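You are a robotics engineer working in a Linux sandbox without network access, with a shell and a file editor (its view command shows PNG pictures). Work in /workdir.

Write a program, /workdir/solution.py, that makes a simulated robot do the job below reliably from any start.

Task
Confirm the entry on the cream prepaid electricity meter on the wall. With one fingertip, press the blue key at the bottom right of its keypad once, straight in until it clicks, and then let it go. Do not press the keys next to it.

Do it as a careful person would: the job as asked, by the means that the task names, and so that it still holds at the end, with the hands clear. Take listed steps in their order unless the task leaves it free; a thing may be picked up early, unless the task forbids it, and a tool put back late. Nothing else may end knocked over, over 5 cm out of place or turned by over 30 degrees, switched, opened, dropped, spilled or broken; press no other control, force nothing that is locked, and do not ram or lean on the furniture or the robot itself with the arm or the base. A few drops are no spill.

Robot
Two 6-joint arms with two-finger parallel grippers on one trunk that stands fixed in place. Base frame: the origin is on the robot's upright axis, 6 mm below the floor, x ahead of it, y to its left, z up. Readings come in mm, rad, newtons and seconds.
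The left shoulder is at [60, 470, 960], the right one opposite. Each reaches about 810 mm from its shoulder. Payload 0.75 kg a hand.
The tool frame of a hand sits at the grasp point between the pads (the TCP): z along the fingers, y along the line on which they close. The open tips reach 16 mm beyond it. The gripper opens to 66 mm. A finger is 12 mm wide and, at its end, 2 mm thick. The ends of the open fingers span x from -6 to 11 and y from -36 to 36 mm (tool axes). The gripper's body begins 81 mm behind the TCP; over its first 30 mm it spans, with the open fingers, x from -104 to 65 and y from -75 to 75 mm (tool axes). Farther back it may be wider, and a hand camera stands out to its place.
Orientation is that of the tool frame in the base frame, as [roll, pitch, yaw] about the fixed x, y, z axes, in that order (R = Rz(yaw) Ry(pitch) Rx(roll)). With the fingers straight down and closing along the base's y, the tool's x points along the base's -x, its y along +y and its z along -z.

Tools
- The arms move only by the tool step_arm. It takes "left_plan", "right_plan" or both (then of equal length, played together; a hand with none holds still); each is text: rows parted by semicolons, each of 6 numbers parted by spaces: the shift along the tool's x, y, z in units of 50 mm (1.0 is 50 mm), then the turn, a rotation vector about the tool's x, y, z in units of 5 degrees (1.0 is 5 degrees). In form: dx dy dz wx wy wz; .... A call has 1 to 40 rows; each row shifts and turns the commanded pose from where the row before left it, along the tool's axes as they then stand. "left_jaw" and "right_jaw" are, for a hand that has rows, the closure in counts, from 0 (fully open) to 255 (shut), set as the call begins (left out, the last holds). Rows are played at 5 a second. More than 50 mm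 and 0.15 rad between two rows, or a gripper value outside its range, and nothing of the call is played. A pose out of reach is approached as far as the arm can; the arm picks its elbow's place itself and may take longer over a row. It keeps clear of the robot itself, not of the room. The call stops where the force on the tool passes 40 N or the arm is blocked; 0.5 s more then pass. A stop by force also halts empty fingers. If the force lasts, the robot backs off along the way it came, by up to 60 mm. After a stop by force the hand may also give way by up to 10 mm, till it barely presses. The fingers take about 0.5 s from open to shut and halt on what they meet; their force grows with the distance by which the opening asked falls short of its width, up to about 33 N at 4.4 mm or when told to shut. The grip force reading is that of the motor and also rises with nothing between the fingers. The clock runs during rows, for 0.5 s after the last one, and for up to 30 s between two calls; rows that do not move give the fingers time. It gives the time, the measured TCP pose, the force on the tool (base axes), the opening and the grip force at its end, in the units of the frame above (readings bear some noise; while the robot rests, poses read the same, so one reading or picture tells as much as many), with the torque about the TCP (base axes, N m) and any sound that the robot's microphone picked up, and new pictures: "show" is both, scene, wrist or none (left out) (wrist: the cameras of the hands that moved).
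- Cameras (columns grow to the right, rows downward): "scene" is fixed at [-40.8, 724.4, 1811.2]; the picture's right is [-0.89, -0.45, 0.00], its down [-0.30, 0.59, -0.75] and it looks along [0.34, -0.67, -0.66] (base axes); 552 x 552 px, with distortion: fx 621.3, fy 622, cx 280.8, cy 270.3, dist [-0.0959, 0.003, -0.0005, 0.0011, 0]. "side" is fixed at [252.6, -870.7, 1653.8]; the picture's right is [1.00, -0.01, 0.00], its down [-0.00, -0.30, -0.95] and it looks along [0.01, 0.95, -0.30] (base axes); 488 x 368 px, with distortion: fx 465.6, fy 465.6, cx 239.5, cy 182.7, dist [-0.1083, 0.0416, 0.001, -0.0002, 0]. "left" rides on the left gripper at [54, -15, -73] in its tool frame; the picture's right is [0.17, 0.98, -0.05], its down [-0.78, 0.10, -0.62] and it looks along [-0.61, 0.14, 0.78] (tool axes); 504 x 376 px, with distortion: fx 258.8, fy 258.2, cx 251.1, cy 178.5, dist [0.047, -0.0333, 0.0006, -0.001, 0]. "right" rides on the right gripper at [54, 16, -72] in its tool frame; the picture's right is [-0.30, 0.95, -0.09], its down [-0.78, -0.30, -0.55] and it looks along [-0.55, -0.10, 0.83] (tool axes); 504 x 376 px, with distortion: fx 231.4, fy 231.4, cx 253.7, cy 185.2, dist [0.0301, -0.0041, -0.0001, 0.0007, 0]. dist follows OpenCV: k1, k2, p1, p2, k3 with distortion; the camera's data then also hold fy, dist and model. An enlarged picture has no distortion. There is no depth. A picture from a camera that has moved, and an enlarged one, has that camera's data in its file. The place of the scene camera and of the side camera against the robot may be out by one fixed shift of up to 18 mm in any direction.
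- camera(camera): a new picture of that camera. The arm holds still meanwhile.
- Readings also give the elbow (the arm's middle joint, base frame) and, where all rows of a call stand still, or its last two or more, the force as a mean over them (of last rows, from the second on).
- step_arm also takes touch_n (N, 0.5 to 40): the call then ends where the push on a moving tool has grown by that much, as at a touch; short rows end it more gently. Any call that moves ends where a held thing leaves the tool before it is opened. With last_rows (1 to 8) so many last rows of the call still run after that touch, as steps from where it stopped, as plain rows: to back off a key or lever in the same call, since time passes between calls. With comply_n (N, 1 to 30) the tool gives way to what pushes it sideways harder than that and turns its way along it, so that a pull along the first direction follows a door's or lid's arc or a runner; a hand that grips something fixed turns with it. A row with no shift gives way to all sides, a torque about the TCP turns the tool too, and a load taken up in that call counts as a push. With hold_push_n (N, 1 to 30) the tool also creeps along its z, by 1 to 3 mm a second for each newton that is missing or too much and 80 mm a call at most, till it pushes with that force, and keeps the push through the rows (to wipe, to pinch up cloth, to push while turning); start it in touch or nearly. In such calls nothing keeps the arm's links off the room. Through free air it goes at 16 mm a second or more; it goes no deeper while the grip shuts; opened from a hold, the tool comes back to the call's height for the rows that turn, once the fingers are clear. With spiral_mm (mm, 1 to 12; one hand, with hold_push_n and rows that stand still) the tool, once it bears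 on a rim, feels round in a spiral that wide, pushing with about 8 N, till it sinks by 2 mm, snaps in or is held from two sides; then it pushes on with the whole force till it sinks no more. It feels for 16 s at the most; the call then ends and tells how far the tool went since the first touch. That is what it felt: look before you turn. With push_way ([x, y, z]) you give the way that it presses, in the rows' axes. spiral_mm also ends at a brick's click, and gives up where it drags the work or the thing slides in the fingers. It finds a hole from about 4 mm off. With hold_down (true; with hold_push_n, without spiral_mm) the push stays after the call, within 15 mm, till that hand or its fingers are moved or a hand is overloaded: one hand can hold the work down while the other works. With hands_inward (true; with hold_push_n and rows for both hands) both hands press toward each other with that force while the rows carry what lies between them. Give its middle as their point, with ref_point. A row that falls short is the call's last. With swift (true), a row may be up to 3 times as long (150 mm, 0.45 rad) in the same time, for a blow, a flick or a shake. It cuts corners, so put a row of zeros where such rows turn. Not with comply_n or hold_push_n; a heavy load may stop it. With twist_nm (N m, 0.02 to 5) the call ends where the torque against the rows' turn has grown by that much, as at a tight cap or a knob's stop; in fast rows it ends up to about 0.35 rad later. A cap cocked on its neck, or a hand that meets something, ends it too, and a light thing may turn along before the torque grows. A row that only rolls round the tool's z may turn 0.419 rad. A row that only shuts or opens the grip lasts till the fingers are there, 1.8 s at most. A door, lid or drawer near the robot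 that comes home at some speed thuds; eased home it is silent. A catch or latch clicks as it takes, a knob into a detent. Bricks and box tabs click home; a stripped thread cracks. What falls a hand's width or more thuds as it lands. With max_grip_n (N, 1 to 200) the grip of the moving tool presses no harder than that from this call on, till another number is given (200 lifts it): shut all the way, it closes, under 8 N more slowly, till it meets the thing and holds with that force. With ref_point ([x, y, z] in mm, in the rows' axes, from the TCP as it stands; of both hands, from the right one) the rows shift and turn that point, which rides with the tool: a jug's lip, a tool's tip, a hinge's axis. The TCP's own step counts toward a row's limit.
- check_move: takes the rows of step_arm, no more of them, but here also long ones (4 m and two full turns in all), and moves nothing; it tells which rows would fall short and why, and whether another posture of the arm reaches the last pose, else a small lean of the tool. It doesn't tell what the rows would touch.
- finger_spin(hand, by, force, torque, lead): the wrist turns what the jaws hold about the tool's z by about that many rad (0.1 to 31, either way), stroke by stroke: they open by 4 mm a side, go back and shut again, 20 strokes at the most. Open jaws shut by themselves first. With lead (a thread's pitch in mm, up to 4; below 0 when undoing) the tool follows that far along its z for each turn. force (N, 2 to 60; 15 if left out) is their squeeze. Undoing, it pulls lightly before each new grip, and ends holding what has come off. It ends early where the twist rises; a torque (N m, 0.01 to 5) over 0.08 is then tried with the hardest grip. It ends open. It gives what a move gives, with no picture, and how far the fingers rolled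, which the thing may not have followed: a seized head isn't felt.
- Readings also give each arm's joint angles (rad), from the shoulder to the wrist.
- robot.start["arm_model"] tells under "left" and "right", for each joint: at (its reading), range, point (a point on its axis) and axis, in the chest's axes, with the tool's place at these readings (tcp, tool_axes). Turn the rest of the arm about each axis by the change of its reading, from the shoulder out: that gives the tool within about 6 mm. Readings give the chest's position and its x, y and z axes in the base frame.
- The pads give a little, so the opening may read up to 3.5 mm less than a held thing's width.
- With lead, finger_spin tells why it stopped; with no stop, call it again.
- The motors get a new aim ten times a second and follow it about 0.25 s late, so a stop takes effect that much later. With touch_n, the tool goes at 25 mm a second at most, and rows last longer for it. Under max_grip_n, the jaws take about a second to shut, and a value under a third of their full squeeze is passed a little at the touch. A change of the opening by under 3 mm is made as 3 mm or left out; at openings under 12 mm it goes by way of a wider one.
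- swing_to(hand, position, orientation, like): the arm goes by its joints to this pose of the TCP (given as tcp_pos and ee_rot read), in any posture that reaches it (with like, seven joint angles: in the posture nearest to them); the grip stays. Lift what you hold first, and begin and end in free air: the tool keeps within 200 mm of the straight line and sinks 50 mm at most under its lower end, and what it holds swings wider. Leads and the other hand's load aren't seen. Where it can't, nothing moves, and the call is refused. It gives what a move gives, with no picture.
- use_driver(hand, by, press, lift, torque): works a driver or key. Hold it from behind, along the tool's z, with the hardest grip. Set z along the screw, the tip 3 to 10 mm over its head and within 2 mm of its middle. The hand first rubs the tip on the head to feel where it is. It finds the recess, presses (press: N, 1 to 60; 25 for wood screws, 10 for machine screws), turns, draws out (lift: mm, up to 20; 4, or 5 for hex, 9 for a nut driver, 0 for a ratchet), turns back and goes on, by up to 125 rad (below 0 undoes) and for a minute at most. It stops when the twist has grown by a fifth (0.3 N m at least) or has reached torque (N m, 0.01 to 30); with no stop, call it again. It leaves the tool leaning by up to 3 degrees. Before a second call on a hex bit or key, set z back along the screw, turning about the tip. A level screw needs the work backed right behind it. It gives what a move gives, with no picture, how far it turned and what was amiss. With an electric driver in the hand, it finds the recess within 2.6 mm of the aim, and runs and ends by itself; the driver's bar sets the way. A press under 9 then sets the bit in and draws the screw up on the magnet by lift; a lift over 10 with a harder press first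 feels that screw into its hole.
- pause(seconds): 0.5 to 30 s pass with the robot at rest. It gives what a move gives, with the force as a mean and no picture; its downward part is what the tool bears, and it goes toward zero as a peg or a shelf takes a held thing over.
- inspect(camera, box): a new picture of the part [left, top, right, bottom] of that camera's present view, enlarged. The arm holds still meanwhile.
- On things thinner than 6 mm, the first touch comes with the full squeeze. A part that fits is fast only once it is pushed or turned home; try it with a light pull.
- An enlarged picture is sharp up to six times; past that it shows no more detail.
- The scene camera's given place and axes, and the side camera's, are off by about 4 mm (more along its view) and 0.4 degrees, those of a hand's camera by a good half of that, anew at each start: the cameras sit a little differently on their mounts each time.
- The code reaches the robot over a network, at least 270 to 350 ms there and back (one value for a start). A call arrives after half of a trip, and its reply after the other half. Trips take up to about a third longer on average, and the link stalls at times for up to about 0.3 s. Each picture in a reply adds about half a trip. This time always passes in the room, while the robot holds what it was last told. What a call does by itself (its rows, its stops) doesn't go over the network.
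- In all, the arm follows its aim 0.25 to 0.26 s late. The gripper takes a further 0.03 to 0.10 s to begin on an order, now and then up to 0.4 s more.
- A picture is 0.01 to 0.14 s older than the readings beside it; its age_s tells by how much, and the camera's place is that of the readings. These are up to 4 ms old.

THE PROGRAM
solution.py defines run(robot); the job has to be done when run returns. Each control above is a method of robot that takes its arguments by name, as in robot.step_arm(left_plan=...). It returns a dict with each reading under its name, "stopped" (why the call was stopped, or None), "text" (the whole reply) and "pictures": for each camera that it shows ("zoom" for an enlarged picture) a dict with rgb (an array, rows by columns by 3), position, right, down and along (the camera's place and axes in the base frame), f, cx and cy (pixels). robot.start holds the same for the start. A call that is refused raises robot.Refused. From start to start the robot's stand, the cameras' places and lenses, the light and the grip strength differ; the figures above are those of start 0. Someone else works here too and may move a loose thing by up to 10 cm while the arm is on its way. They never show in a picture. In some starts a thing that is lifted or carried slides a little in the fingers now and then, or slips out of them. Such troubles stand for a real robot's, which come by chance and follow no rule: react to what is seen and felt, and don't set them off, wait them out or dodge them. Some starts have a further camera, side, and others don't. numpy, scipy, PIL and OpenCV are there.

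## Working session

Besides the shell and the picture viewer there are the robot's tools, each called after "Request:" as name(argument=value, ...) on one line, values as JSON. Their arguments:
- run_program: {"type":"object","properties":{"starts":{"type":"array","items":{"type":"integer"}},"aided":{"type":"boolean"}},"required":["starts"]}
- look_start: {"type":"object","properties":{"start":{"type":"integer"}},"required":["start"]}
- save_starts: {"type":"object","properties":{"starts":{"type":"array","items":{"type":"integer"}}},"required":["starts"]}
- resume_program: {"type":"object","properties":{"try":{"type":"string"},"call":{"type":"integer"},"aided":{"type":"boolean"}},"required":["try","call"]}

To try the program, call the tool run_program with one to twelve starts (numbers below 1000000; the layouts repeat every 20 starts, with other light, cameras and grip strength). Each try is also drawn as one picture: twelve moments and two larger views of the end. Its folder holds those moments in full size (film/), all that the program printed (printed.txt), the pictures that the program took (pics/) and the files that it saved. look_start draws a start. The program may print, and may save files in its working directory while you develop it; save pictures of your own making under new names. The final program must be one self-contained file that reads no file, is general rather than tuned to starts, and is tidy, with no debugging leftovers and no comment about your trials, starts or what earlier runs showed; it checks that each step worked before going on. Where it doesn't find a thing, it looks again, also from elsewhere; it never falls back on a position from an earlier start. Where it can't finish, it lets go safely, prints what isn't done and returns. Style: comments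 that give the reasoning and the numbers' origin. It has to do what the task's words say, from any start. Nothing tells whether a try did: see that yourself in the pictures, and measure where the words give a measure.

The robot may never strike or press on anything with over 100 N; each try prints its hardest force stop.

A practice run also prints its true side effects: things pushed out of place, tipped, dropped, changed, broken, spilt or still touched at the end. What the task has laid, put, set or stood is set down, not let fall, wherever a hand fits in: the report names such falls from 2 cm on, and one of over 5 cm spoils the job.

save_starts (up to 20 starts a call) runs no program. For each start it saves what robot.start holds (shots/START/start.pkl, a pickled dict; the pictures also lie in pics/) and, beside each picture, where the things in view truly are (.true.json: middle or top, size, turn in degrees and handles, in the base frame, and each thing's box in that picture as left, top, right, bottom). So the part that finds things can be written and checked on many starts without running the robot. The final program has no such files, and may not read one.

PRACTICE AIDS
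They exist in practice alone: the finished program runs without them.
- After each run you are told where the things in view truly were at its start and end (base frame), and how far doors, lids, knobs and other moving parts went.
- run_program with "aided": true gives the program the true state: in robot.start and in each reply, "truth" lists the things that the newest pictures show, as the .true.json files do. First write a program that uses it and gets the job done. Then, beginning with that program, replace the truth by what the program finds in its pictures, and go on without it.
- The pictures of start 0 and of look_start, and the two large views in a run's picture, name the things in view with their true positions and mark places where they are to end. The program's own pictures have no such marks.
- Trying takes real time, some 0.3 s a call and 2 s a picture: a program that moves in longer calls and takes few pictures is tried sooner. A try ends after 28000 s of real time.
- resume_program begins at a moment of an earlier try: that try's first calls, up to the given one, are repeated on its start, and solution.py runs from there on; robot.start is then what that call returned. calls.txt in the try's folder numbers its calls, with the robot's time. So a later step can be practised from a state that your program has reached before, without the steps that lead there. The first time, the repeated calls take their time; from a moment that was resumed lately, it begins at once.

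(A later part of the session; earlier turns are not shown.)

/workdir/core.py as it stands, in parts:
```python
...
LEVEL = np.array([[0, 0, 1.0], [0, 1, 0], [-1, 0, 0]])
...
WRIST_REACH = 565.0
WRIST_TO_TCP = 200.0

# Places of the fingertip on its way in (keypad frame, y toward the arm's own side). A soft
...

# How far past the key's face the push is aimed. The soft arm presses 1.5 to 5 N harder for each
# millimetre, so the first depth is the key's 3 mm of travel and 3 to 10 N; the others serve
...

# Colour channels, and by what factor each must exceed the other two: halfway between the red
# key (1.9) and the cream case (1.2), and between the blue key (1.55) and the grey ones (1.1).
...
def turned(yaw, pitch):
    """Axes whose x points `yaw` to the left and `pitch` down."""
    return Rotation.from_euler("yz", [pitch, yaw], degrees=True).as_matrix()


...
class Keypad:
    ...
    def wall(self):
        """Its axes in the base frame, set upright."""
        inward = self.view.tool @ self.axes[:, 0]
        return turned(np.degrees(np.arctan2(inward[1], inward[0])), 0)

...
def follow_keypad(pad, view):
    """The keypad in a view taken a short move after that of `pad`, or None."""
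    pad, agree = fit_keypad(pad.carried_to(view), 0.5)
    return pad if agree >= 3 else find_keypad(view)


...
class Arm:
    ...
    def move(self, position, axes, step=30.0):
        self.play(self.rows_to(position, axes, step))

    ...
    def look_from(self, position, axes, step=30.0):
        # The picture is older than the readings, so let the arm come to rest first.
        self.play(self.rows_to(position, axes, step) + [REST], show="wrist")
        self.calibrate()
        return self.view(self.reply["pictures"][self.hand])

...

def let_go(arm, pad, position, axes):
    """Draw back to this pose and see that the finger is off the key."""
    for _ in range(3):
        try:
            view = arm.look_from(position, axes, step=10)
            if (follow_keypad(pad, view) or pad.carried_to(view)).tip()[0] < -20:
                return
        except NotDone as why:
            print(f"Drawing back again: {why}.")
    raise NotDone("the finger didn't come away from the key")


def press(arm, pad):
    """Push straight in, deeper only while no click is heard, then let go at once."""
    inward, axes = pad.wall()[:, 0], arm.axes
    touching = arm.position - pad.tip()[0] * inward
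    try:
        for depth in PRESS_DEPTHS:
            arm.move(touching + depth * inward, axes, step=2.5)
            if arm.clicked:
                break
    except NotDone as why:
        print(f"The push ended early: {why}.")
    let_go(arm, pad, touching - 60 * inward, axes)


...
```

```bash
cd /workdir && python - <<'EOF'
s=open('core.py').read()
old=s[s.index("def let_go("):s.index("            if (follow_keypad(pad, view) or")]
new='''def let_go(arm, pad):
    """Lift the finger off the key and see that it is off.

    Going straight back would reverse the elbow and drag the sagging fingertip down the key.
    So the wrist goes round the shoulder, as far as a slant of 35 degrees (0.7) allows."""
    ahead, left, _ = (arm.position - WRIST_TO_TCP * arm.axes[:, 2] - arm.shoulder) @ pad.wall()
    way = pad.wall() @ [-1, np.clip(ahead / left, -0.7, 0.7), 0]
    clear = arm.position + 50 * way, arm.axes
    for _ in range(3):
        try:
            view = arm.look_from(*clear, step=10)
'''
s=s.replace(old,new)
s=s.replace("    let_go(arm, pad, touching - 60 * inward, axes)\n","    let_go(arm, pad)\n")
s=s.replace("    inward, axes = pad.wall()[:, 0], arm.axes\n","    inward = pad.wall()[:, 0]\n").replace("arm.move(touching + depth * inward, axes, step=2.5)","arm.move(touching + depth * inward, arm.axes, step=2.5)")
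open('core.py','w').write(s)
EOF
cat core.py dev.py > solution.py && python -c "import solution"; awk 'length>100' core.py; sed -n '/^# -* the job/,$p' core.py
```

```text
# ---------------------------------------------------------------- the job

def look_for_keypad(arm, poses):
    """Look from one pose after another, enlarging blue spots where the plain view won't do."""
    arm.unfold()
    for pose in poses:
        view = arm.look_from(*pose)
        pad = find_keypad(view)
        for middle, width in view.spots(BLUE)[:2]:
            # The picture is upside down: the other keys lie right of and below the blue one.
            pad = pad or find_keypad(arm.enlarge(view, middle + 1.5 * width))
        if pad:
            return pad
    return None


def search(arms):
    for arm in arms:
        pad = look_for_keypad(arm, [arm.pose(*lookout) for lookout in LOOKOUTS])
        if pad:
            return arm, pad
        arm.park()
    raise NotDone("neither hand's camera found the keypad")


def least_lean(arm, pad):
    """The least lean of the fingers with which this arm reaches the key, as (what the reach
    still lacks, the lean's angle, its yaw, its pitch); the smaller of two is the better.

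    The fingers lean to the right by 4 degrees or more, which holds the idle one 5 mm farther
    from the wall than the pressing one: more than the key's travel."""
    options = []
    for yaw in range(-4, -21, -1):
        for pitch in range(0, -13, -1):
            axes = pad.wall() @ turned(yaw, pitch) @ LEVEL
            wrist = pad.in_base(KEYS[0]) - axes @ (TIP + [0, 0, WRIST_TO_TCP])
            lacking = max(0.0, np.linalg.norm(wrist - arm.shoulder) - WRIST_REACH)
            options.append((lacking, np.hypot(yaw, pitch), yaw, pitch))
    return min(options)


def face_keypad(arm, pad):
    """Measure the keypad from close by, with all of it in sight between the fingers."""
    poses = []
    for yaw, pitch, distance in ((15, 10, 120), (20, 15, 150), (10, 5, 100)):
        axes = pad.wall() @ turned(-yaw * arm.side, pitch) @ LEVEL
        # The camera's line of sight through the TCP, from its stated place in the tool frame.
        sight = np.array([-0.7, 0.16 * arm.side, 1.0])
        poses.append((pad.in_base(KEYS.mean(axis=0)) - axes @ sight * distance, axes))
    pad = look_for_keypad(arm, poses)
    if not pad:
        raise NotDone("the keypad wasn't found again from close by")
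    return pad


def line_up(arm, pad):
    """Bring the fingertip just before the middle of the blue key, looking at each station."""
    lacking, _, yaw, pitch = least_lean(arm, pad)
    if lacking > 30:                            # the arm would be all but straight
        raise NotDone("the key is out of reach")
    axes = pad.view.tool @ pad.axes @ turned(yaw, pitch) @ LEVEL
    run_up, *stations = np.array([RUN_UP, *STATIONS]) * [1, arm.side, 1]
    touching = pad.in_base(KEYS[0]) - axes @ TIP
    arm.move(touching + pad.wall() @ run_up, axes, step=20)
    tip = run_up
    for station in stations:
        view = arm.look_from(arm.position + pad.wall() @ (station - tip), axes, step=5)
        seen = follow_keypad(pad, view)
        # Nearer than 30 mm the finger may hide most labels; over so short a way the change
        # of the readings is good to a millimetre.
        if not seen and station[0] < -30:
            raise NotDone("the keypad was lost from sight on the way in")
        pad = seen or pad.carried_to(view)
        tip = pad.tip()
        if arm.clicked:
            raise NotDone("something clicked on the way in, so no key was pressed after that")
    miss = tip - stations[-1]
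    if np.any(np.abs(miss) > AIM_TOLERANCE):
        raise NotDone(f"the fingertip came to rest {np.linalg.norm(miss):.0f} mm off its aim")
    return pad


def approach(arm, pad):
    """Line up, if need be anew from afar: small steps back and forth vanish in the joints."""
    for tries_left in (2, 1, 0):
        try:
            pad = face_keypad(arm, pad)
            return line_up(arm, pad)
        except NotDone as why:
            if arm.clicked or not tries_left:
                raise
            print(f"Lining up again: {why}.")
            arm.withdraw()


def let_go(arm, pad):
    """Lift the finger off the key and see that it is off.

    Going straight back would reverse the elbow and drag the sagging fingertip down the key.
    So the wrist goes round the shoulder, as far as a slant of 35 degrees (0.7) allows."""
    ahead, left, _ = (arm.position - WRIST_TO_TCP * arm.axes[:, 2] - arm.shoulder) @ pad.wall()
    way = pad.wall() @ [-1, np.clip(ahead / left, -0.7, 0.7), 0]
    clear = arm.position + 50 * way, arm.axes
    for _ in range(3):
        try:
            view = arm.look_from(*clear, step=10)
            if (follow_keypad(pad, view) or pad.carried_to(view)).tip()[0] < -20:
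                return
        except NotDone as why:
            print(f"Drawing back again: {why}.")
    raise NotDone("the finger didn't come away from the key")


def press(arm, pad):
    """Push straight in, deeper only while no click is heard, then let go at once."""
    inward = pad.wall()[:, 0]
    touching = arm.position - pad.tip()[0] * inward
    try:
        for depth in PRESS_DEPTHS:
            arm.move(touching + depth * inward, arm.axes, step=2.5)
            if arm.clicked:
                break
    except NotDone as why:
        print(f"The push ended early: {why}.")
    let_go(arm, pad)


def confirm_entry(arms):
    finder, pad = search(arms)
    arm = min(arms, key=lambda candidate: least_lean(candidate, pad))
    if arm is not finder:
        finder.park()
        arm.unfold()
        arm.move(*arm.pose(*LOOKOUTS[0]))       # keep off the wall until before the meter
    # A key that hasn't clicked has confirmed nothing, so only then is there a second attempt.
    for _ in range(2):
        pad = approach(arm, pad)
        press(arm, pad)
        if arm.clicked:
            return
    raise NotDone("the blue key was pushed and let go, but no click was heard")


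def run(robot):
    arms = [Arm(robot, "left"), Arm(robot, "right")]
    try:
        confirm_entry(arms)
        print("Done: the blue key was pressed until it clicked, and let go.")
    except (NotDone, robot.Refused) as why:
        print(f"Not done, the entry may be unconfirmed: {why}.")
    for arm in arms:
        try:
            arm.withdraw()
        except (NotDone, robot.Refused) as why:
            print(f"The {arm.hand} hand isn't fully withdrawn: {why}.")
```

Request:
run_program(starts=[354,353,366,370])

```text
start 354: the program ran to its end; ended at 35 s after 14 calls; force stops 0; side effects: none; picture: runs/014_start354/film.png
truly, at the start (base frame, mm): meter key enter middle [531.0, -1.0, 1231.0], slid to -0.0 (shut 0.0, open 3.0); meter key 0 middle [529.0, 27.0, 1231.0], slid to -0.0 (shut 0.0, open 3.0); meter key 9 middle [531.0, -1.0, 1259.0], slid to -0.0 (shut 0.0, open 3.0); geyser switch middle [582.0, -334.0, 1126.0], turned to 0.0 degrees (shut 0.0, open 16.0); sink light switch middle [623.0, -490.0, 1128.0], turned to 16.0 degrees (shut 0.0, open 16.0); room light switch middle [625.0, -520.0, 1128.0], turned to 16.0 degrees (shut 0.0, open 16.0); geyser thermostat dial middle [570.0, -278.0, 1130.0], turned to 60.0 degrees (shut 0.0, open 180.0); breaker board cover middle [539.0, -335.0, 1353.0], turned to 0.0 degrees (shut 0.0, open 110.0); store light switch middle [627.0, -550.0, 1128.0], turned to 16.0 degrees (shut 0.0, open 16.0); rice dispenser knob middle [712.0, 392.0, 1125.0], turned to 0.0 degrees (shut 0.0, open 180.0)
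truly, at the end (base frame, mm): meter key enter middle [531.0, -1.0, 1231.0], slid to -0.0 (shut 0.0, open 3.0); meter key 0 middle [529.0, 27.0, 1231.0], slid to -0.0 (shut 0.0, open 3.0); meter key 9 middle [531.0, -1.0, 1259.0], slid to -0.0 (shut 0.0, open 3.0); meter key back middle [527.0, 55.0, 1231.0], slid to -0.0 (shut 0.0, open 3.0); meter key 8 middle [529.0, 27.0, 1259.0], slid to -0.0 (shut 0.0, open 3.0); meter supply lever middle [527.0, -43.0, 1255.0], turned to 50.0 degrees (shut 0.0, open 50.0); meter key 7 middle [527.0, 55.0, 1259.0], slid to -0.0 (shut 0.0, open 3.0); meter key 5 middle [529.0, 27.0, 1287.0], slid to -0.0 (shut 0.0, open 3.0); meter key 6 middle [531.0, -1.0, 1287.0], slid to -0.0 (shut 0.0, open 3.0); meter key 4 middle [527.0, 55.0, 1287.0], slid to -0.0 (shut 0.0, open 3.0); meter key 2 middle [529.0, 27.0, 1315.0], slid to -0.0 (shut 0.0, open 3.0); meter key 3 middle [531.0, -1.0, 1315.0], slid to -0.0 (shut 0.0, open 3.0); meter key 1 middle [527.0, 55.0, 1315.0], slid to -0.0 (shut 0.0, open 3.0); geyser thermostat dial middle [570.0, -278.0, 1130.0], turned to 60.0 degrees (shut 0.0, open 180.0)
truly, parts that move: meter key enter slides from 0 (shut) to 3 (open) mm: -0 at the start, -0 to 3 on the way, -0 at the end; meter key 0 slides from 0 (shut) to 3 (open) mm: -0 at the start, -0 to -0 on the way, -0 at the end; meter key 9 slides from 0 (shut) to 3 (open) mm: -0 at the start, -0 to -0 on the way, -0 at the end; geyser switch turns from 0 (shut) to 16 (open) degrees: 0 at the start, 0 to 0 on the way, 0 at the end; sink light switch turns from 0 (shut) to 16 (open) degrees: 16 at the start, 16 to 16 on the way, 16 at the end; room light switch turns from 0 (shut) to 16 (open) degrees: 16 at the start, 16 to 16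 on the way, 16 at the end; geyser thermostat dial turns from 0 (shut) to 180 (open) degrees: 60 at the start, 60 to 60 on the way, 60 at the end; breaker board cover turns from 0 (shut) to 110 (open) degrees: 0 at the start, 0 to 0 on the way, 0 at the end
left 10 (-20, -12) right 0 (-4, 0) right 0 (-4, -11) tip [-6.1  0.  -1.4] idle [-11.5 -67.8  -2.1] mount 4 [-0.8  1.4 -1.1] [0.4 0.4 0.3]
maxF 41 ['click']
Done: the blue key was pressed until it clicked, and let go.

start 353: the program ran to its end; ended at 25 s after 11 calls; force stops 0; side effects: none; picture: runs/014_start353/film.png
truly, at the start (base frame, mm): meter key enter middle [436.0, 66.0, 1227.0], slid to -0.0 (shut 0.0, open 3.0); meter key 0 middle [436.0, 94.0, 1227.0], slid to -0.0 (shut 0.0, open 3.0); meter key 9 middle [436.0, 66.0, 1255.0], slid to -0.0 (shut 0.0, open 3.0); room light switch middle [509.0, -457.0, 1124.0], turned to 16.0 degrees (shut 0.0, open 16.0); store light switch middle [510.0, -487.0, 1124.0], turned to 16.0 degrees (shut 0.0, open 16.0); sink light switch middle [508.0, -427.0, 1124.0], turned to 16.0 degrees (shut 0.0, open 16.0); geyser switch middle [474.0, -269.0, 1122.0], turned to 0.0 degrees (shut 0.0, open 16.0); breaker board cover middle [430.0, -268.0, 1349.0], turned to 0.0 degrees (shut 0.0, open 110.0); geyser thermostat dial middle [464.0, -212.0, 1126.0], turned to 60.0 degrees (shut 0.0, open 180.0); rice dispenser knob middle [634.0, 451.0, 1121.0], turned to 0.0 degrees (shut 0.0, open 180.0); meter key back middle [435.0, 122.0, 1227.0], slid to -0.0 (shut 0.0, open 3.0); meter key 7 middle [435.0, 122.0, 1255.0], slid to -0.0 (shut 0.0, open 3.0); meter key 4 middle [435.0, 122.0, 1283.0], slid to -0.0 (shut 0.0, open 3.0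); meter key 1 middle [435.0, 122.0, 1311.0], slid to -0.0 (shut 0.0, open 3.0); meter key 8 middle [436.0, 94.0, 1255.0], slid to -0.0 (shut 0.0, open 3.0); meter key 5 middle [436.0, 94.0, 1283.0], slid to -0.0 (shut 0.0, open 3.0)
truly, at the end (base frame, mm): meter key enter middle [436.0, 66.0, 1227.0], slid to -0.0 (shut 0.0, open 3.0); meter key 0 middle [436.0, 94.0, 1227.0], slid to -0.0 (shut 0.0, open 3.0); meter key 9 middle [436.0, 66.0, 1255.0], slid to -0.0 (shut 0.0, open 3.0); meter supply lever middle [431.0, 24.0, 1251.0], turned to 50.0 degrees (shut 0.0, open 50.0); meter key 6 middle [436.0, 66.0, 1283.0], slid to -0.0 (shut 0.0, open 3.0); meter key 8 middle [436.0, 94.0, 1255.0], slid to -0.0 (shut 0.0, open 3.0); meter key 5 middle [436.0, 94.0, 1283.0], slid to -0.0 (shut 0.0, open 3.0); meter key 3 middle [436.0, 66.0, 1311.0], slid to -0.0 (shut 0.0, open 3.0); meter key back middle [435.0, 122.0, 1227.0], slid to -0.0 (shut 0.0, open 3.0); room light switch middle [509.0, -457.0, 1124.0], turned to 16.0 degrees (shut 0.0, open 16.0); store light switch middle [510.0, -487.0, 1124.0], turned to 16.0 degrees (shut 0.0, open 16.0); meter key 7 middle [435.0, 122.0, 1255.0], slid to -0.0 (shut 0.0, open 3.0); sink light switch middle [508.0, -427.0, 1124.0], turned to 16.0 degrees (shut 0.0, open 16.0); meter key 2 middle [436.0, 94.0, 1311.0], slid to -0.0 (shut 0.0, open 3.0); meter key 4 middle [435.0, 122.0, 1283.0], slid to -0.0 (shut 0.0, open 3.0); meter key 1 middle [435.0, 122.0, 1311.0], slid to -0.0 (shut 0.0, open 3.0)
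truly, parts that move: meter key enter slides from 0 (shut) to 3 (open) mm: -0 at the start, -0 to 3 on the way, -0 at the end; meter key 0 slides from 0 (shut) to 3 (open) mm: -0 at the start, -0 to -0 on the way, -0 at the end; meter key 9 slides from 0 (shut) to 3 (open) mm: -0 at the start, -0 to -0 on the way, -0 at the end; room light switch turns from 0 (shut) to 16 (open) degrees: 16 at the start, 16 to 16 on the way, 16 at the end; store light switch turns from 0 (shut) to 16 (open) degrees: 16 at the start, 16 to 16 on the way, 16 at the end; sink light switch turns from 0 (shut) to 16 (open) degrees: 16 at the start, 16 to 16 on the way, 16 at the end; geyser switch turns from 0 (shut) to 16 (open) degrees: 0 at the start, 0 to 0 on the way, 0 at the end; breaker board cover turns from 0 (shut) to 110 (open) degrees: 0 at the start, 0 to 0 on the way, 0 at the end
left 0 (-4, 0) right 23 (-4, -12) left 0 (-4, 0) tip [-6.8 -0.7  0.6] idle [-12.4 -68.5  -0.5] mount 7 [ 5.9 -0.3 -0.9] [0.6 0.5 0.6]
maxF 25 ['click']
Done: the blue key was pressed until it clicked, and let go.

start 366: the program ran to its end; ended at 35 s after 14 calls; force stops 0; side effects: none; picture: runs/014_start366/film.png
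truly, at the start (base frame, mm): meter key enter middle [500.0, -33.0, 1232.0], slid to -0.0 (shut 0.0, open 3.0); meter key 0 middle [503.0, -5.0, 1232.0], slid to -0.0 (shut 0.0, open 3.0); meter key 9 middle [500.0, -33.0, 1260.0], slid to -0.0 (shut 0.0, open 3.0); sink light switch middle [510.0, -531.0, 1130.0], turned to 16.0 degrees (shut 0.0, open 16.0); room light switch middle [507.0, -560.0, 1130.0], turned to 16.0 degrees (shut 0.0, open 16.0); store light switch middle [504.0, -590.0, 1130.0], turned to 16.0 degrees (shut 0.0, open 16.0); geyser thermostat dial middle [493.0, -313.0, 1131.0], turned to 60.0 degrees (shut 0.0, open 180.0); breaker board cover middle [453.0, -364.0, 1354.0], turned to 0.0 degrees (shut 0.0, open 110.0); 25 unit token slip middle [363.0, -435.0, 729.0], its own corners [[324.0, -388.0, 728.0], [306.0, -456.0, 728.0], [403.0, -482.0, 728.0], [421.0, -414.0, 728.0]], 100% lying open
truly, at the end (base frame, mm): meter key enter middle [500.0, -33.0, 1232.0], slid to -0.0 (shut 0.0, open 3.0); meter key 0 middle [503.0, -5.0, 1232.0], slid to -0.0 (shut 0.0, open 3.0); meter key 9 middle [500.0, -33.0, 1260.0], slid to -0.0 (shut 0.0, open 3.0); meter supply lever middle [489.0, -74.0, 1257.0], turned to 50.0 degrees (shut 0.0, open 50.0); meter key 8 middle [503.0, -5.0, 1260.0], slid to -0.0 (shut 0.0, open 3.0); meter key 6 middle [500.0, -33.0, 1288.0], slid to -0.0 (shut 0.0, open 3.0); meter key back middle [506.0, 23.0, 1232.0], slid to -0.0 (shut 0.0, open 3.0); meter key 5 middle [503.0, -5.0, 1288.0], slid to -0.0 (shut 0.0, open 3.0); meter key 7 middle [506.0, 23.0, 1260.0], slid to -0.0 (shut 0.0, open 3.0); meter key 3 middle [500.0, -33.0, 1316.0], slid to -0.0 (shut 0.0, open 3.0); meter key 4 middle [506.0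, 23.0, 1288.0], slid to -0.0 (shut 0.0, open 3.0); meter key 2 middle [503.0, -5.0, 1316.0], slid to -0.0 (shut 0.0, open 3.0); meter key 1 middle [506.0, 23.0, 1316.0], slid to -0.0 (shut 0.0, open 3.0); geyser thermostat dial middle [493.0, -313.0, 1131.0], turned to 60.0 degrees (shut 0.0, open 180.0); breaker board cover middle [453.0, -364.0, 1354.0], turned to 0.0 degrees (shut 0.0, open 110.0); geyser switch middle [496.0, -370.0, 1127.0], turned to 0.0 degrees (shut 0.0, open 16.0)
truly, parts that move: meter key enter slides from 0 (shut) to 3 (open) mm: -0 at the start, -0 to 2.8 on the way, -0 at the end; meter key 0 slides from 0 (shut) to 3 (open) mm: -0 at the start, -0 to -0 on the way, -0 at the end; meter key 9 slides from 0 (shut) to 3 (open) mm: -0 at the start, -0 to -0 on the way, -0 at the end; sink light switch turns from 0 (shut) to 16 (open) degrees: 16 at the start, 16 to 16 on the way, 16 at the end; room light switch turns from 0 (shut) to 16 (open) degrees: 16 at the start, 16 to 16 on the way, 16 at the end; store light switch turns from 0 (shut) to 16 (open) degrees: 16 at the start, 16 to 16 on the way, 16 at the end; geyser thermostat dial turns from 0 (shut) to 180 (open) degrees: 60 at the start, 60 to 60 on the way, 60 at the end; breaker board cover turns from 0 (shut) to 110 (open) degrees: 0 at the start, 0 to 0 on the way, 0 at the end
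left 0 (-14, -6) right 0 (-4, -2) right 0 (-4, 0) tip [-5.6 -0.5  0.4] idle [-11.1 -68.2   1.8] mount 6 [-4.7 -0.5 -0.3] [0.3 0.2 0.4]
maxF 27 ['click']
Done: the blue key was pressed until it clicked, and let go.

start 370: the program ran to its end; ended at 28 s after 11 calls; force stops 1, the hardest at 40 N; side effects: none; picture: runs/014_start370/film.png
truly, at the start (base frame, mm): meter key enter middle [543.0, 11.0, 1224.0], slid to -0.0 (shut 0.0, open 3.0); meter key 0 middle [545.0, 38.0, 1224.0], slid to -0.0 (shut 0.0, open 3.0); meter key 9 middle [543.0, 11.0, 1252.0], slid to -0.0 (shut 0.0, open 3.0); sink light switch middle [559.0, -487.0, 1122.0], turned to 16.0 degrees (shut 0.0, open 16.0); room light switch middle [557.0, -517.0, 1122.0], turned to 16.0 degrees (shut 0.0, open 16.0); store light switch middle [554.0, -547.0, 1122.0], turned to 16.0 degrees (shut 0.0, open 16.0); geyser switch middle [543.0, -327.0, 1119.0], turned to 0.0 degrees (shut 0.0, open 16.0); breaker board cover middle [499.0, -321.0, 1346.0], turned to 0.0 degrees (shut 0.0, open 110.0); geyser thermostat dial middle [539.0, -269.0, 1124.0], turned to 60.0 degrees (shut 0.0, open 180.0)
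truly, at the end (base frame, mm): meter key enter middle [543.0, 11.0, 1224.0], slid to -0.0 (shut 0.0, open 3.0); meter key 0 middle [545.0, 38.0, 1224.0], slid to -0.0 (shut 0.0, open 3.0); meter key 9 middle [543.0, 11.0, 1252.0], slid to -0.0 (shut 0.0, open 3.0); sink light switch middle [559.0, -487.0, 1122.0], turned to 16.0 degrees (shut 0.0, open 16.0); room light switch middle [557.0, -517.0, 1122.0], turned to 16.0 degrees (shut 0.0, open 16.0); store light switch middle [554.0, -547.0, 1122.0], turned to 16.0 degrees (shut 0.0, open 16.0); meter supply lever middle [533.0, -31.0, 1249.0], turned to 50.0 degrees (shut 0.0, open 50.0); geyser switch middle [543.0, -327.0, 1119.0], turned to 0.0 degrees (shut 0.0, open 16.0); meter key 6 middle [543.0, 11.0, 1280.0], slid to -0.0 (shut 0.0, open 3.0); meter key 8 middle [545.0, 38.0, 1252.0], slid to -0.0 (shut 0.0, open 3.0); meter key 3 middle [543.0, 11.0, 1308.0], slid to -0.0 (shut 0.0, open 3.0); breaker board cover middle [499.0, -321.0, 1346.0], turned to 0.0 degrees (shut 0.0, open 110.0); meter key 5 middle [545.0, 38.0, 1280.0], slid to -0.0 (shut 0.0, open 3.0); geyser thermostat dial middle [539.0, -269.0, 1124.0], turned to 60.0 degrees (shut 0.0, open 180.0); meter key back middle [548.0, 66.0, 1224.0], slid to -0.0 (shut 0.0, open 3.0); meter key 2 middle [545.0, 38.0, 1308.0], slid to -0.0 (shut 0.0, open 3.0)
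truly, parts that move: meter key enter slides from 0 (shut) to 3 (open) mm: -0 at the start, -0 to 3 on the way, -0 at the end; meter key 0 slides from 0 (shut) to 3 (open) mm: -0 at the start, -0 to -0 on the way, -0 at the end; meter key 9 slides from 0 (shut) to 3 (open) mm: -0 at the start, -0 to -0 on the way, -0 at the end; sink light switch turns from 0 (shut) to 16 (open) degrees: 16 at the start, 16 to 16 on the way, 16 at the end; room light switch turns from 0 (shut) to 16 (open) degrees: 16 at the start, 16 to 16 on the way, 16 at the end; store light switch turns from 0 (shut) to 16 (open) degrees: 16 at the start, 16 to 16 on the way, 16 at the end; geyser switch turns from 0 (shut) to 16 (open) degrees: 0 at the start, 0 to 0 on the way, 0 at the end; breaker board cover turns from 0 (shut) to 110 (open) degrees: 0 at the start, 0 to 0 on the way, 0 at the end
left 0 (-11, -5) right 38 (-4, -12) left 0 (-11, -6) tip [-6.2  0.7 -0.1] idle [-20.5 -65.8  -1.4] mount 6 [ 1.7 -0.7 -2.8] [0.5 0.4 0.6]
The push ended early: the left arm was stopped (stopped in row 5 (left hand): the force on the tool passed its limit at 40 N (the readings are from after the stop); the commanded pose is now the measured one).
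maxF 26 ['click']
Done: the blue key was pressed until it clicked, and let go.
```

```bash
cd /workdir && for s in 354 353 366 370; do echo == $s; tail -n 8 runs/014_start$s/detail.txt | cut -c1-200; done
```

```text
== 354
      fit 4 tip [-17.4   0.    0. ] guess [-17.7  -1.1  -0. ]
11 r t 27.5 cmd [ 495.3  -21.4 1238.1] err [-2.9  2.2 -4.8] F [-12.4 -19.8  -5.7] 24   
      fit 0 tip [-6.1  0.  -3.4] guess [-6.1  0.  -1.4]
      fit 0 tip [-5.6  1.3  1.8] guess [-5.6  1.3  1.8]
12 r t 29.7 cmd [ 506.3  -20.1 1238.1] err [-6.1  3.5 -3.7] F [-25.2 -29.9 -10.7] 41 click  
13 r t 32.1 cmd [ 452.5    8.7 1238.1] err [-0.1  1.6 -4.1] F [ -9.1 -21.7  -7.3] 25   
      fit 9 tip [-43.2  33.5  -1.1] guess [-42.3  34.    1.4]
14 r t 34.7 cmd [ 260.     8.7 1238.1] err [  0.3  12.  -20. ] F [ 2.3 21.7  2.7] 22   
== 353
7 l t 16.5 cmd [ 400.8   34.5 1236.4] err [-1.  -0.7 -4. ] F [-6.8 16.5 -5.6] 19   
      fit 5 tip [-16.8   0.7  -0.5] guess [-17.1   0.   -0.7]
8 l t 18.5 cmd [ 411.7   34.3 1237. ] err [-1.8 -1.7 -3.9] F [-8.4 15.7 -5.8] 19   
      fit 5 tip [-6.8 -0.7  0.6] guess [-6.8 -0.9 -0. ]
9 l t 20.7 cmd [ 423.5   34.8 1237. ] err [-4.2 -2.2 -3.7] F [-13.3  19.   -8. ] 25 click  
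10 l t 22.9 cmd [ 374.2   15.9 1237. ] err [ 0.7 -1.4 -4. ] F [-3.6 17.7 -5.7] 19   
      fit 5 tip [-42.  -18.8   1.2] guess [-42.4 -17.4   2.2]
11 l t 25.0 cmd [ 260.    15.9 1237. ] err [  1.8 -11.6 -17.8] F [  1.5 -19.8   4.1] 20   
== 366
10 r t 26.1 cmd [ 468.   -71.9 1232.7] err [-3.6  1.9 -4.4] F [-10.1 -21.3  -9. ] 25   
      fit 3 tip [-18.2  -0.3   0.2] guess [-18.5  -0.1   0.6]
11 r t 28.2 cmd [ 480.2  -73.  1232.5] err [-3.2  1.5 -4. ] F [ -9.7 -16.4  -7.3] 20   
      fit 3 tip [-5.6 -0.5  0.4] guess [-5.5 -0.3  0.9]
12 r t 30.3 cmd [ 490.7  -74.2 1232.5] err [-5.9  3.5 -3.8] F [-13.3 -19.7  -8.2] 25 click  
13 r t 32.6 cmd [ 443.3  -48.7 1232.5] err [-1.1  2.3 -6.3] F [ -7.5 -23.7  -9.8] 27   
      fit 7 tip [-42.8  20.6  -2.1] guess [-43.1  20.5  -3.5]
14 r t 35.1 cmd [ 260.   -48.7 1232.5] err [ -1.   12.6 -19. ] F [ 0.8 24.   5.1] 25   
== 370
7 l t 17.7 cmd [ 502.4  -11.  1234. ] err [-2.3 -2.7 -5.6] F [-13.2  20.9  -7.5] 26   
      fit 6 tip [-18.3  -0.4   0.1] guess [-18.1  -0.6  -0.1]
8 l t 19.8 cmd [ 514.7  -11.5 1233.8] err [-2.3 -2.5 -5.8] F [-13.9  20.1  -6.9] 25   
      fit 5 tip [-6.2  0.7 -0.1] guess [-5.9  0.1 -0.5]
9 l t 22.5 cmd [ 520.7  -16.  1228. ] err [0. 0. 0.] F [ 1.2 -4.6  3.4] 6 click stopped in row 5 (left hand): the force on the tool passed its limit at 40 N (the readings are from after the stop); the
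10 l t 25.0 cmd [ 468.4  -47.5 1228. ] err [-0.8  3.   5.3] F [-10.5  23.   -7.6] 26   
      fit 5 tip [-49.  -34.5   4.9] guess [-48.7 -32.6   6.7]
11 l t 27.6 cmd [ 260.   -47.5 1228. ] err [ -1.6  -5.3 -10.9] F [  2.1 -23.    3.6] 23   
```

```bash
cd /workdir && python - <<'EOF'
s=open('core.py').read()
old=s[s.index("# How far past the key's face the push"):s.index("# Colour channels, and by what")]
new='''# How far past the key's face the push is aimed. The soft arm presses 2 to 8 N harder for each
# millimetre, by how far it is stretched, so the first depth is the key's 3 mm of travel and
# 3 to 12 N; the others serve for a stiffer key.
PRESS_DEPTHS = np.arange(4.5, 20.0, 1.5)

'''
s=s.replace(old,new)
s=s.replace('''WRIST_TO_TCP = 200.0
''','''WRIST_TO_TCP = 200.0                    # from the arm's model
''')
s=s.replace('''    poses = []
    for yaw, pitch, distance in ((15, 10, 120), (20, 15, 150), (10, 5, 100)):
        axes = pad.wall() @ turned(-yaw * arm.side, pitch) @ LEVEL
        # The camera's line of sight through the TCP, from its stated place in the tool frame.
        sight = np.array([-0.7, 0.16 * arm.side, 1.0])
''','''    # The camera's line of sight through the TCP, from its stated place in the tool frame.
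    sight = np.array([-0.7, 0.16 * arm.side, 1.0])
    poses = []
    for yaw, pitch, distance in ((15, 10, 120), (20, 15, 150), (10, 5, 100)):
        axes = pad.wall() @ turned(-yaw * arm.side, pitch) @ LEVEL
''')
open('core.py','w').write(s)
EOF
cp core.py solution.py && python -c "import solution" && awk 'length>100' solution.py; grep -n -i -E 'open\(|pickle|truth|debug|trial' solution.py; sed -n 1,66p solution.py
```

```text
"""Press the blue key of the prepaid electricity meter once, with one fingertip.

The jaws stay open and only the left finger touches; the other one passes to the right of the
meter. The arm's readings are off by millimetres and degrees, so the fingertip is steered by
the hand's camera, which sees both it and the keypad. Lengths are in mm, angles in degrees.
"""
import cv2
import numpy as np
from scipy import ndimage
from scipy.optimize import least_squares
from scipy.spatial.transform import Rotation

# Keypad frame: origin in the middle of the blue key's face, x into the wall, y to the left,
# z up. This make of meter has 3 x 4 keys, 18 mm square and 28 mm apart, with 3 mm of travel;
# the white labels sit a little above the keys' middles.
KEY_PITCH = 28.0
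KEYS = np.array([[0, col, row] for row in range(4) for col in range(3)]) * KEY_PITCH
LABELS = KEYS + [0, 0, 1.3]
LABEL_WIDTHS = [13.5, 7.0, 9.0] + [7.0] * 9     # "OK", "0", the back arrow, "9" to "1"

# Outline of the end of the open +y finger as the hand's camera sees it (tool frame): the
# gripper's stated 16 mm reach and 66 mm opening, and the taper as measured in its pictures.
FINGER = np.array([[11.8, 41.6, 0], [8.3, 35.2, 16], [8.3, 32.8, 16], [-1.3, 32.8, 16],
                   [-4.0, 32.8, 0]])
TIP = np.array([3.5, 34.0, 16.0])       # the middle of that finger's end
MIRROR = np.array([1, -1, 1])

# Tool axes with the fingers ahead and side by side. The camera then hangs below them and
# looks up at the keys.
LEVEL = np.array([[0, 0, 1.0], [0, 1, 0], [-1, 0, 0]])

# Poses of the left hand as (x, y, z, yaw, pitch), mirrored for the right one. All lie behind
# the line x = 300 on which the hands start, so they need no knowledge of the wall's place.
PARKED = (250, 470, 1170, 0, 70)
LOOKOUTS = [(260, 150, 1260, -30, 10), (260, 60, 1290, -15, 15), (260, 250, 1230, -15, 15),
            (260, 120, 1180, -25, 35), (260, 100, 1230, -25, 5)]

# The stretched arm puts the wrist 606 mm from the shoulder. Near that, the joints' friction
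# reads as a force large enough to stop a move, so the elbow is kept bent by 40 degrees.
WRIST_REACH = 565.0
WRIST_TO_TCP = 200.0                    # from the arm's model

# Places of the fingertip on its way in (keypad frame, y toward the arm's own side). A soft
# joint that reverses lets the hand sag by up to 2 cm, so the path only ever stretches the
# arm: forward, away from its shoulder and up. From the third place on it runs straight in.
RUN_UP = (-95, 25, -8)
STATIONS = [(-60, 12, -5), (-35, 3, -1), (-18, 0, 0), (-6, 0, 0)]
# The 2 x 10 mm fingertip lies wholly on the 18 mm key within 8 mm sideways and 4 mm in height.
AIM_TOLERANCE = np.array([5.0, 4.0, 3.0])

# How far past the key's face the push is aimed. The soft arm presses 2 to 8 N harder for each
# millimetre, by how far it is stretched, so the first depth is the key's 3 mm of travel and
# 3 to 12 N; the others serve for a stiffer key.
PRESS_DEPTHS = np.arange(4.5, 20.0, 1.5)

# Colour channels, and by what factor each must exceed the other two: halfway between the red
# key (1.9) and the cream case (1.2), and between the blue key (1.55) and the grey ones (1.1).
RED, BLUE = 0, 2
VIVID = {RED: 1.55, BLUE: 1.3}

REST = np.zeros(6)                      # a row that stands still


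class NotDone(Exception):
    """A step of the job failed; the text says which."""
```

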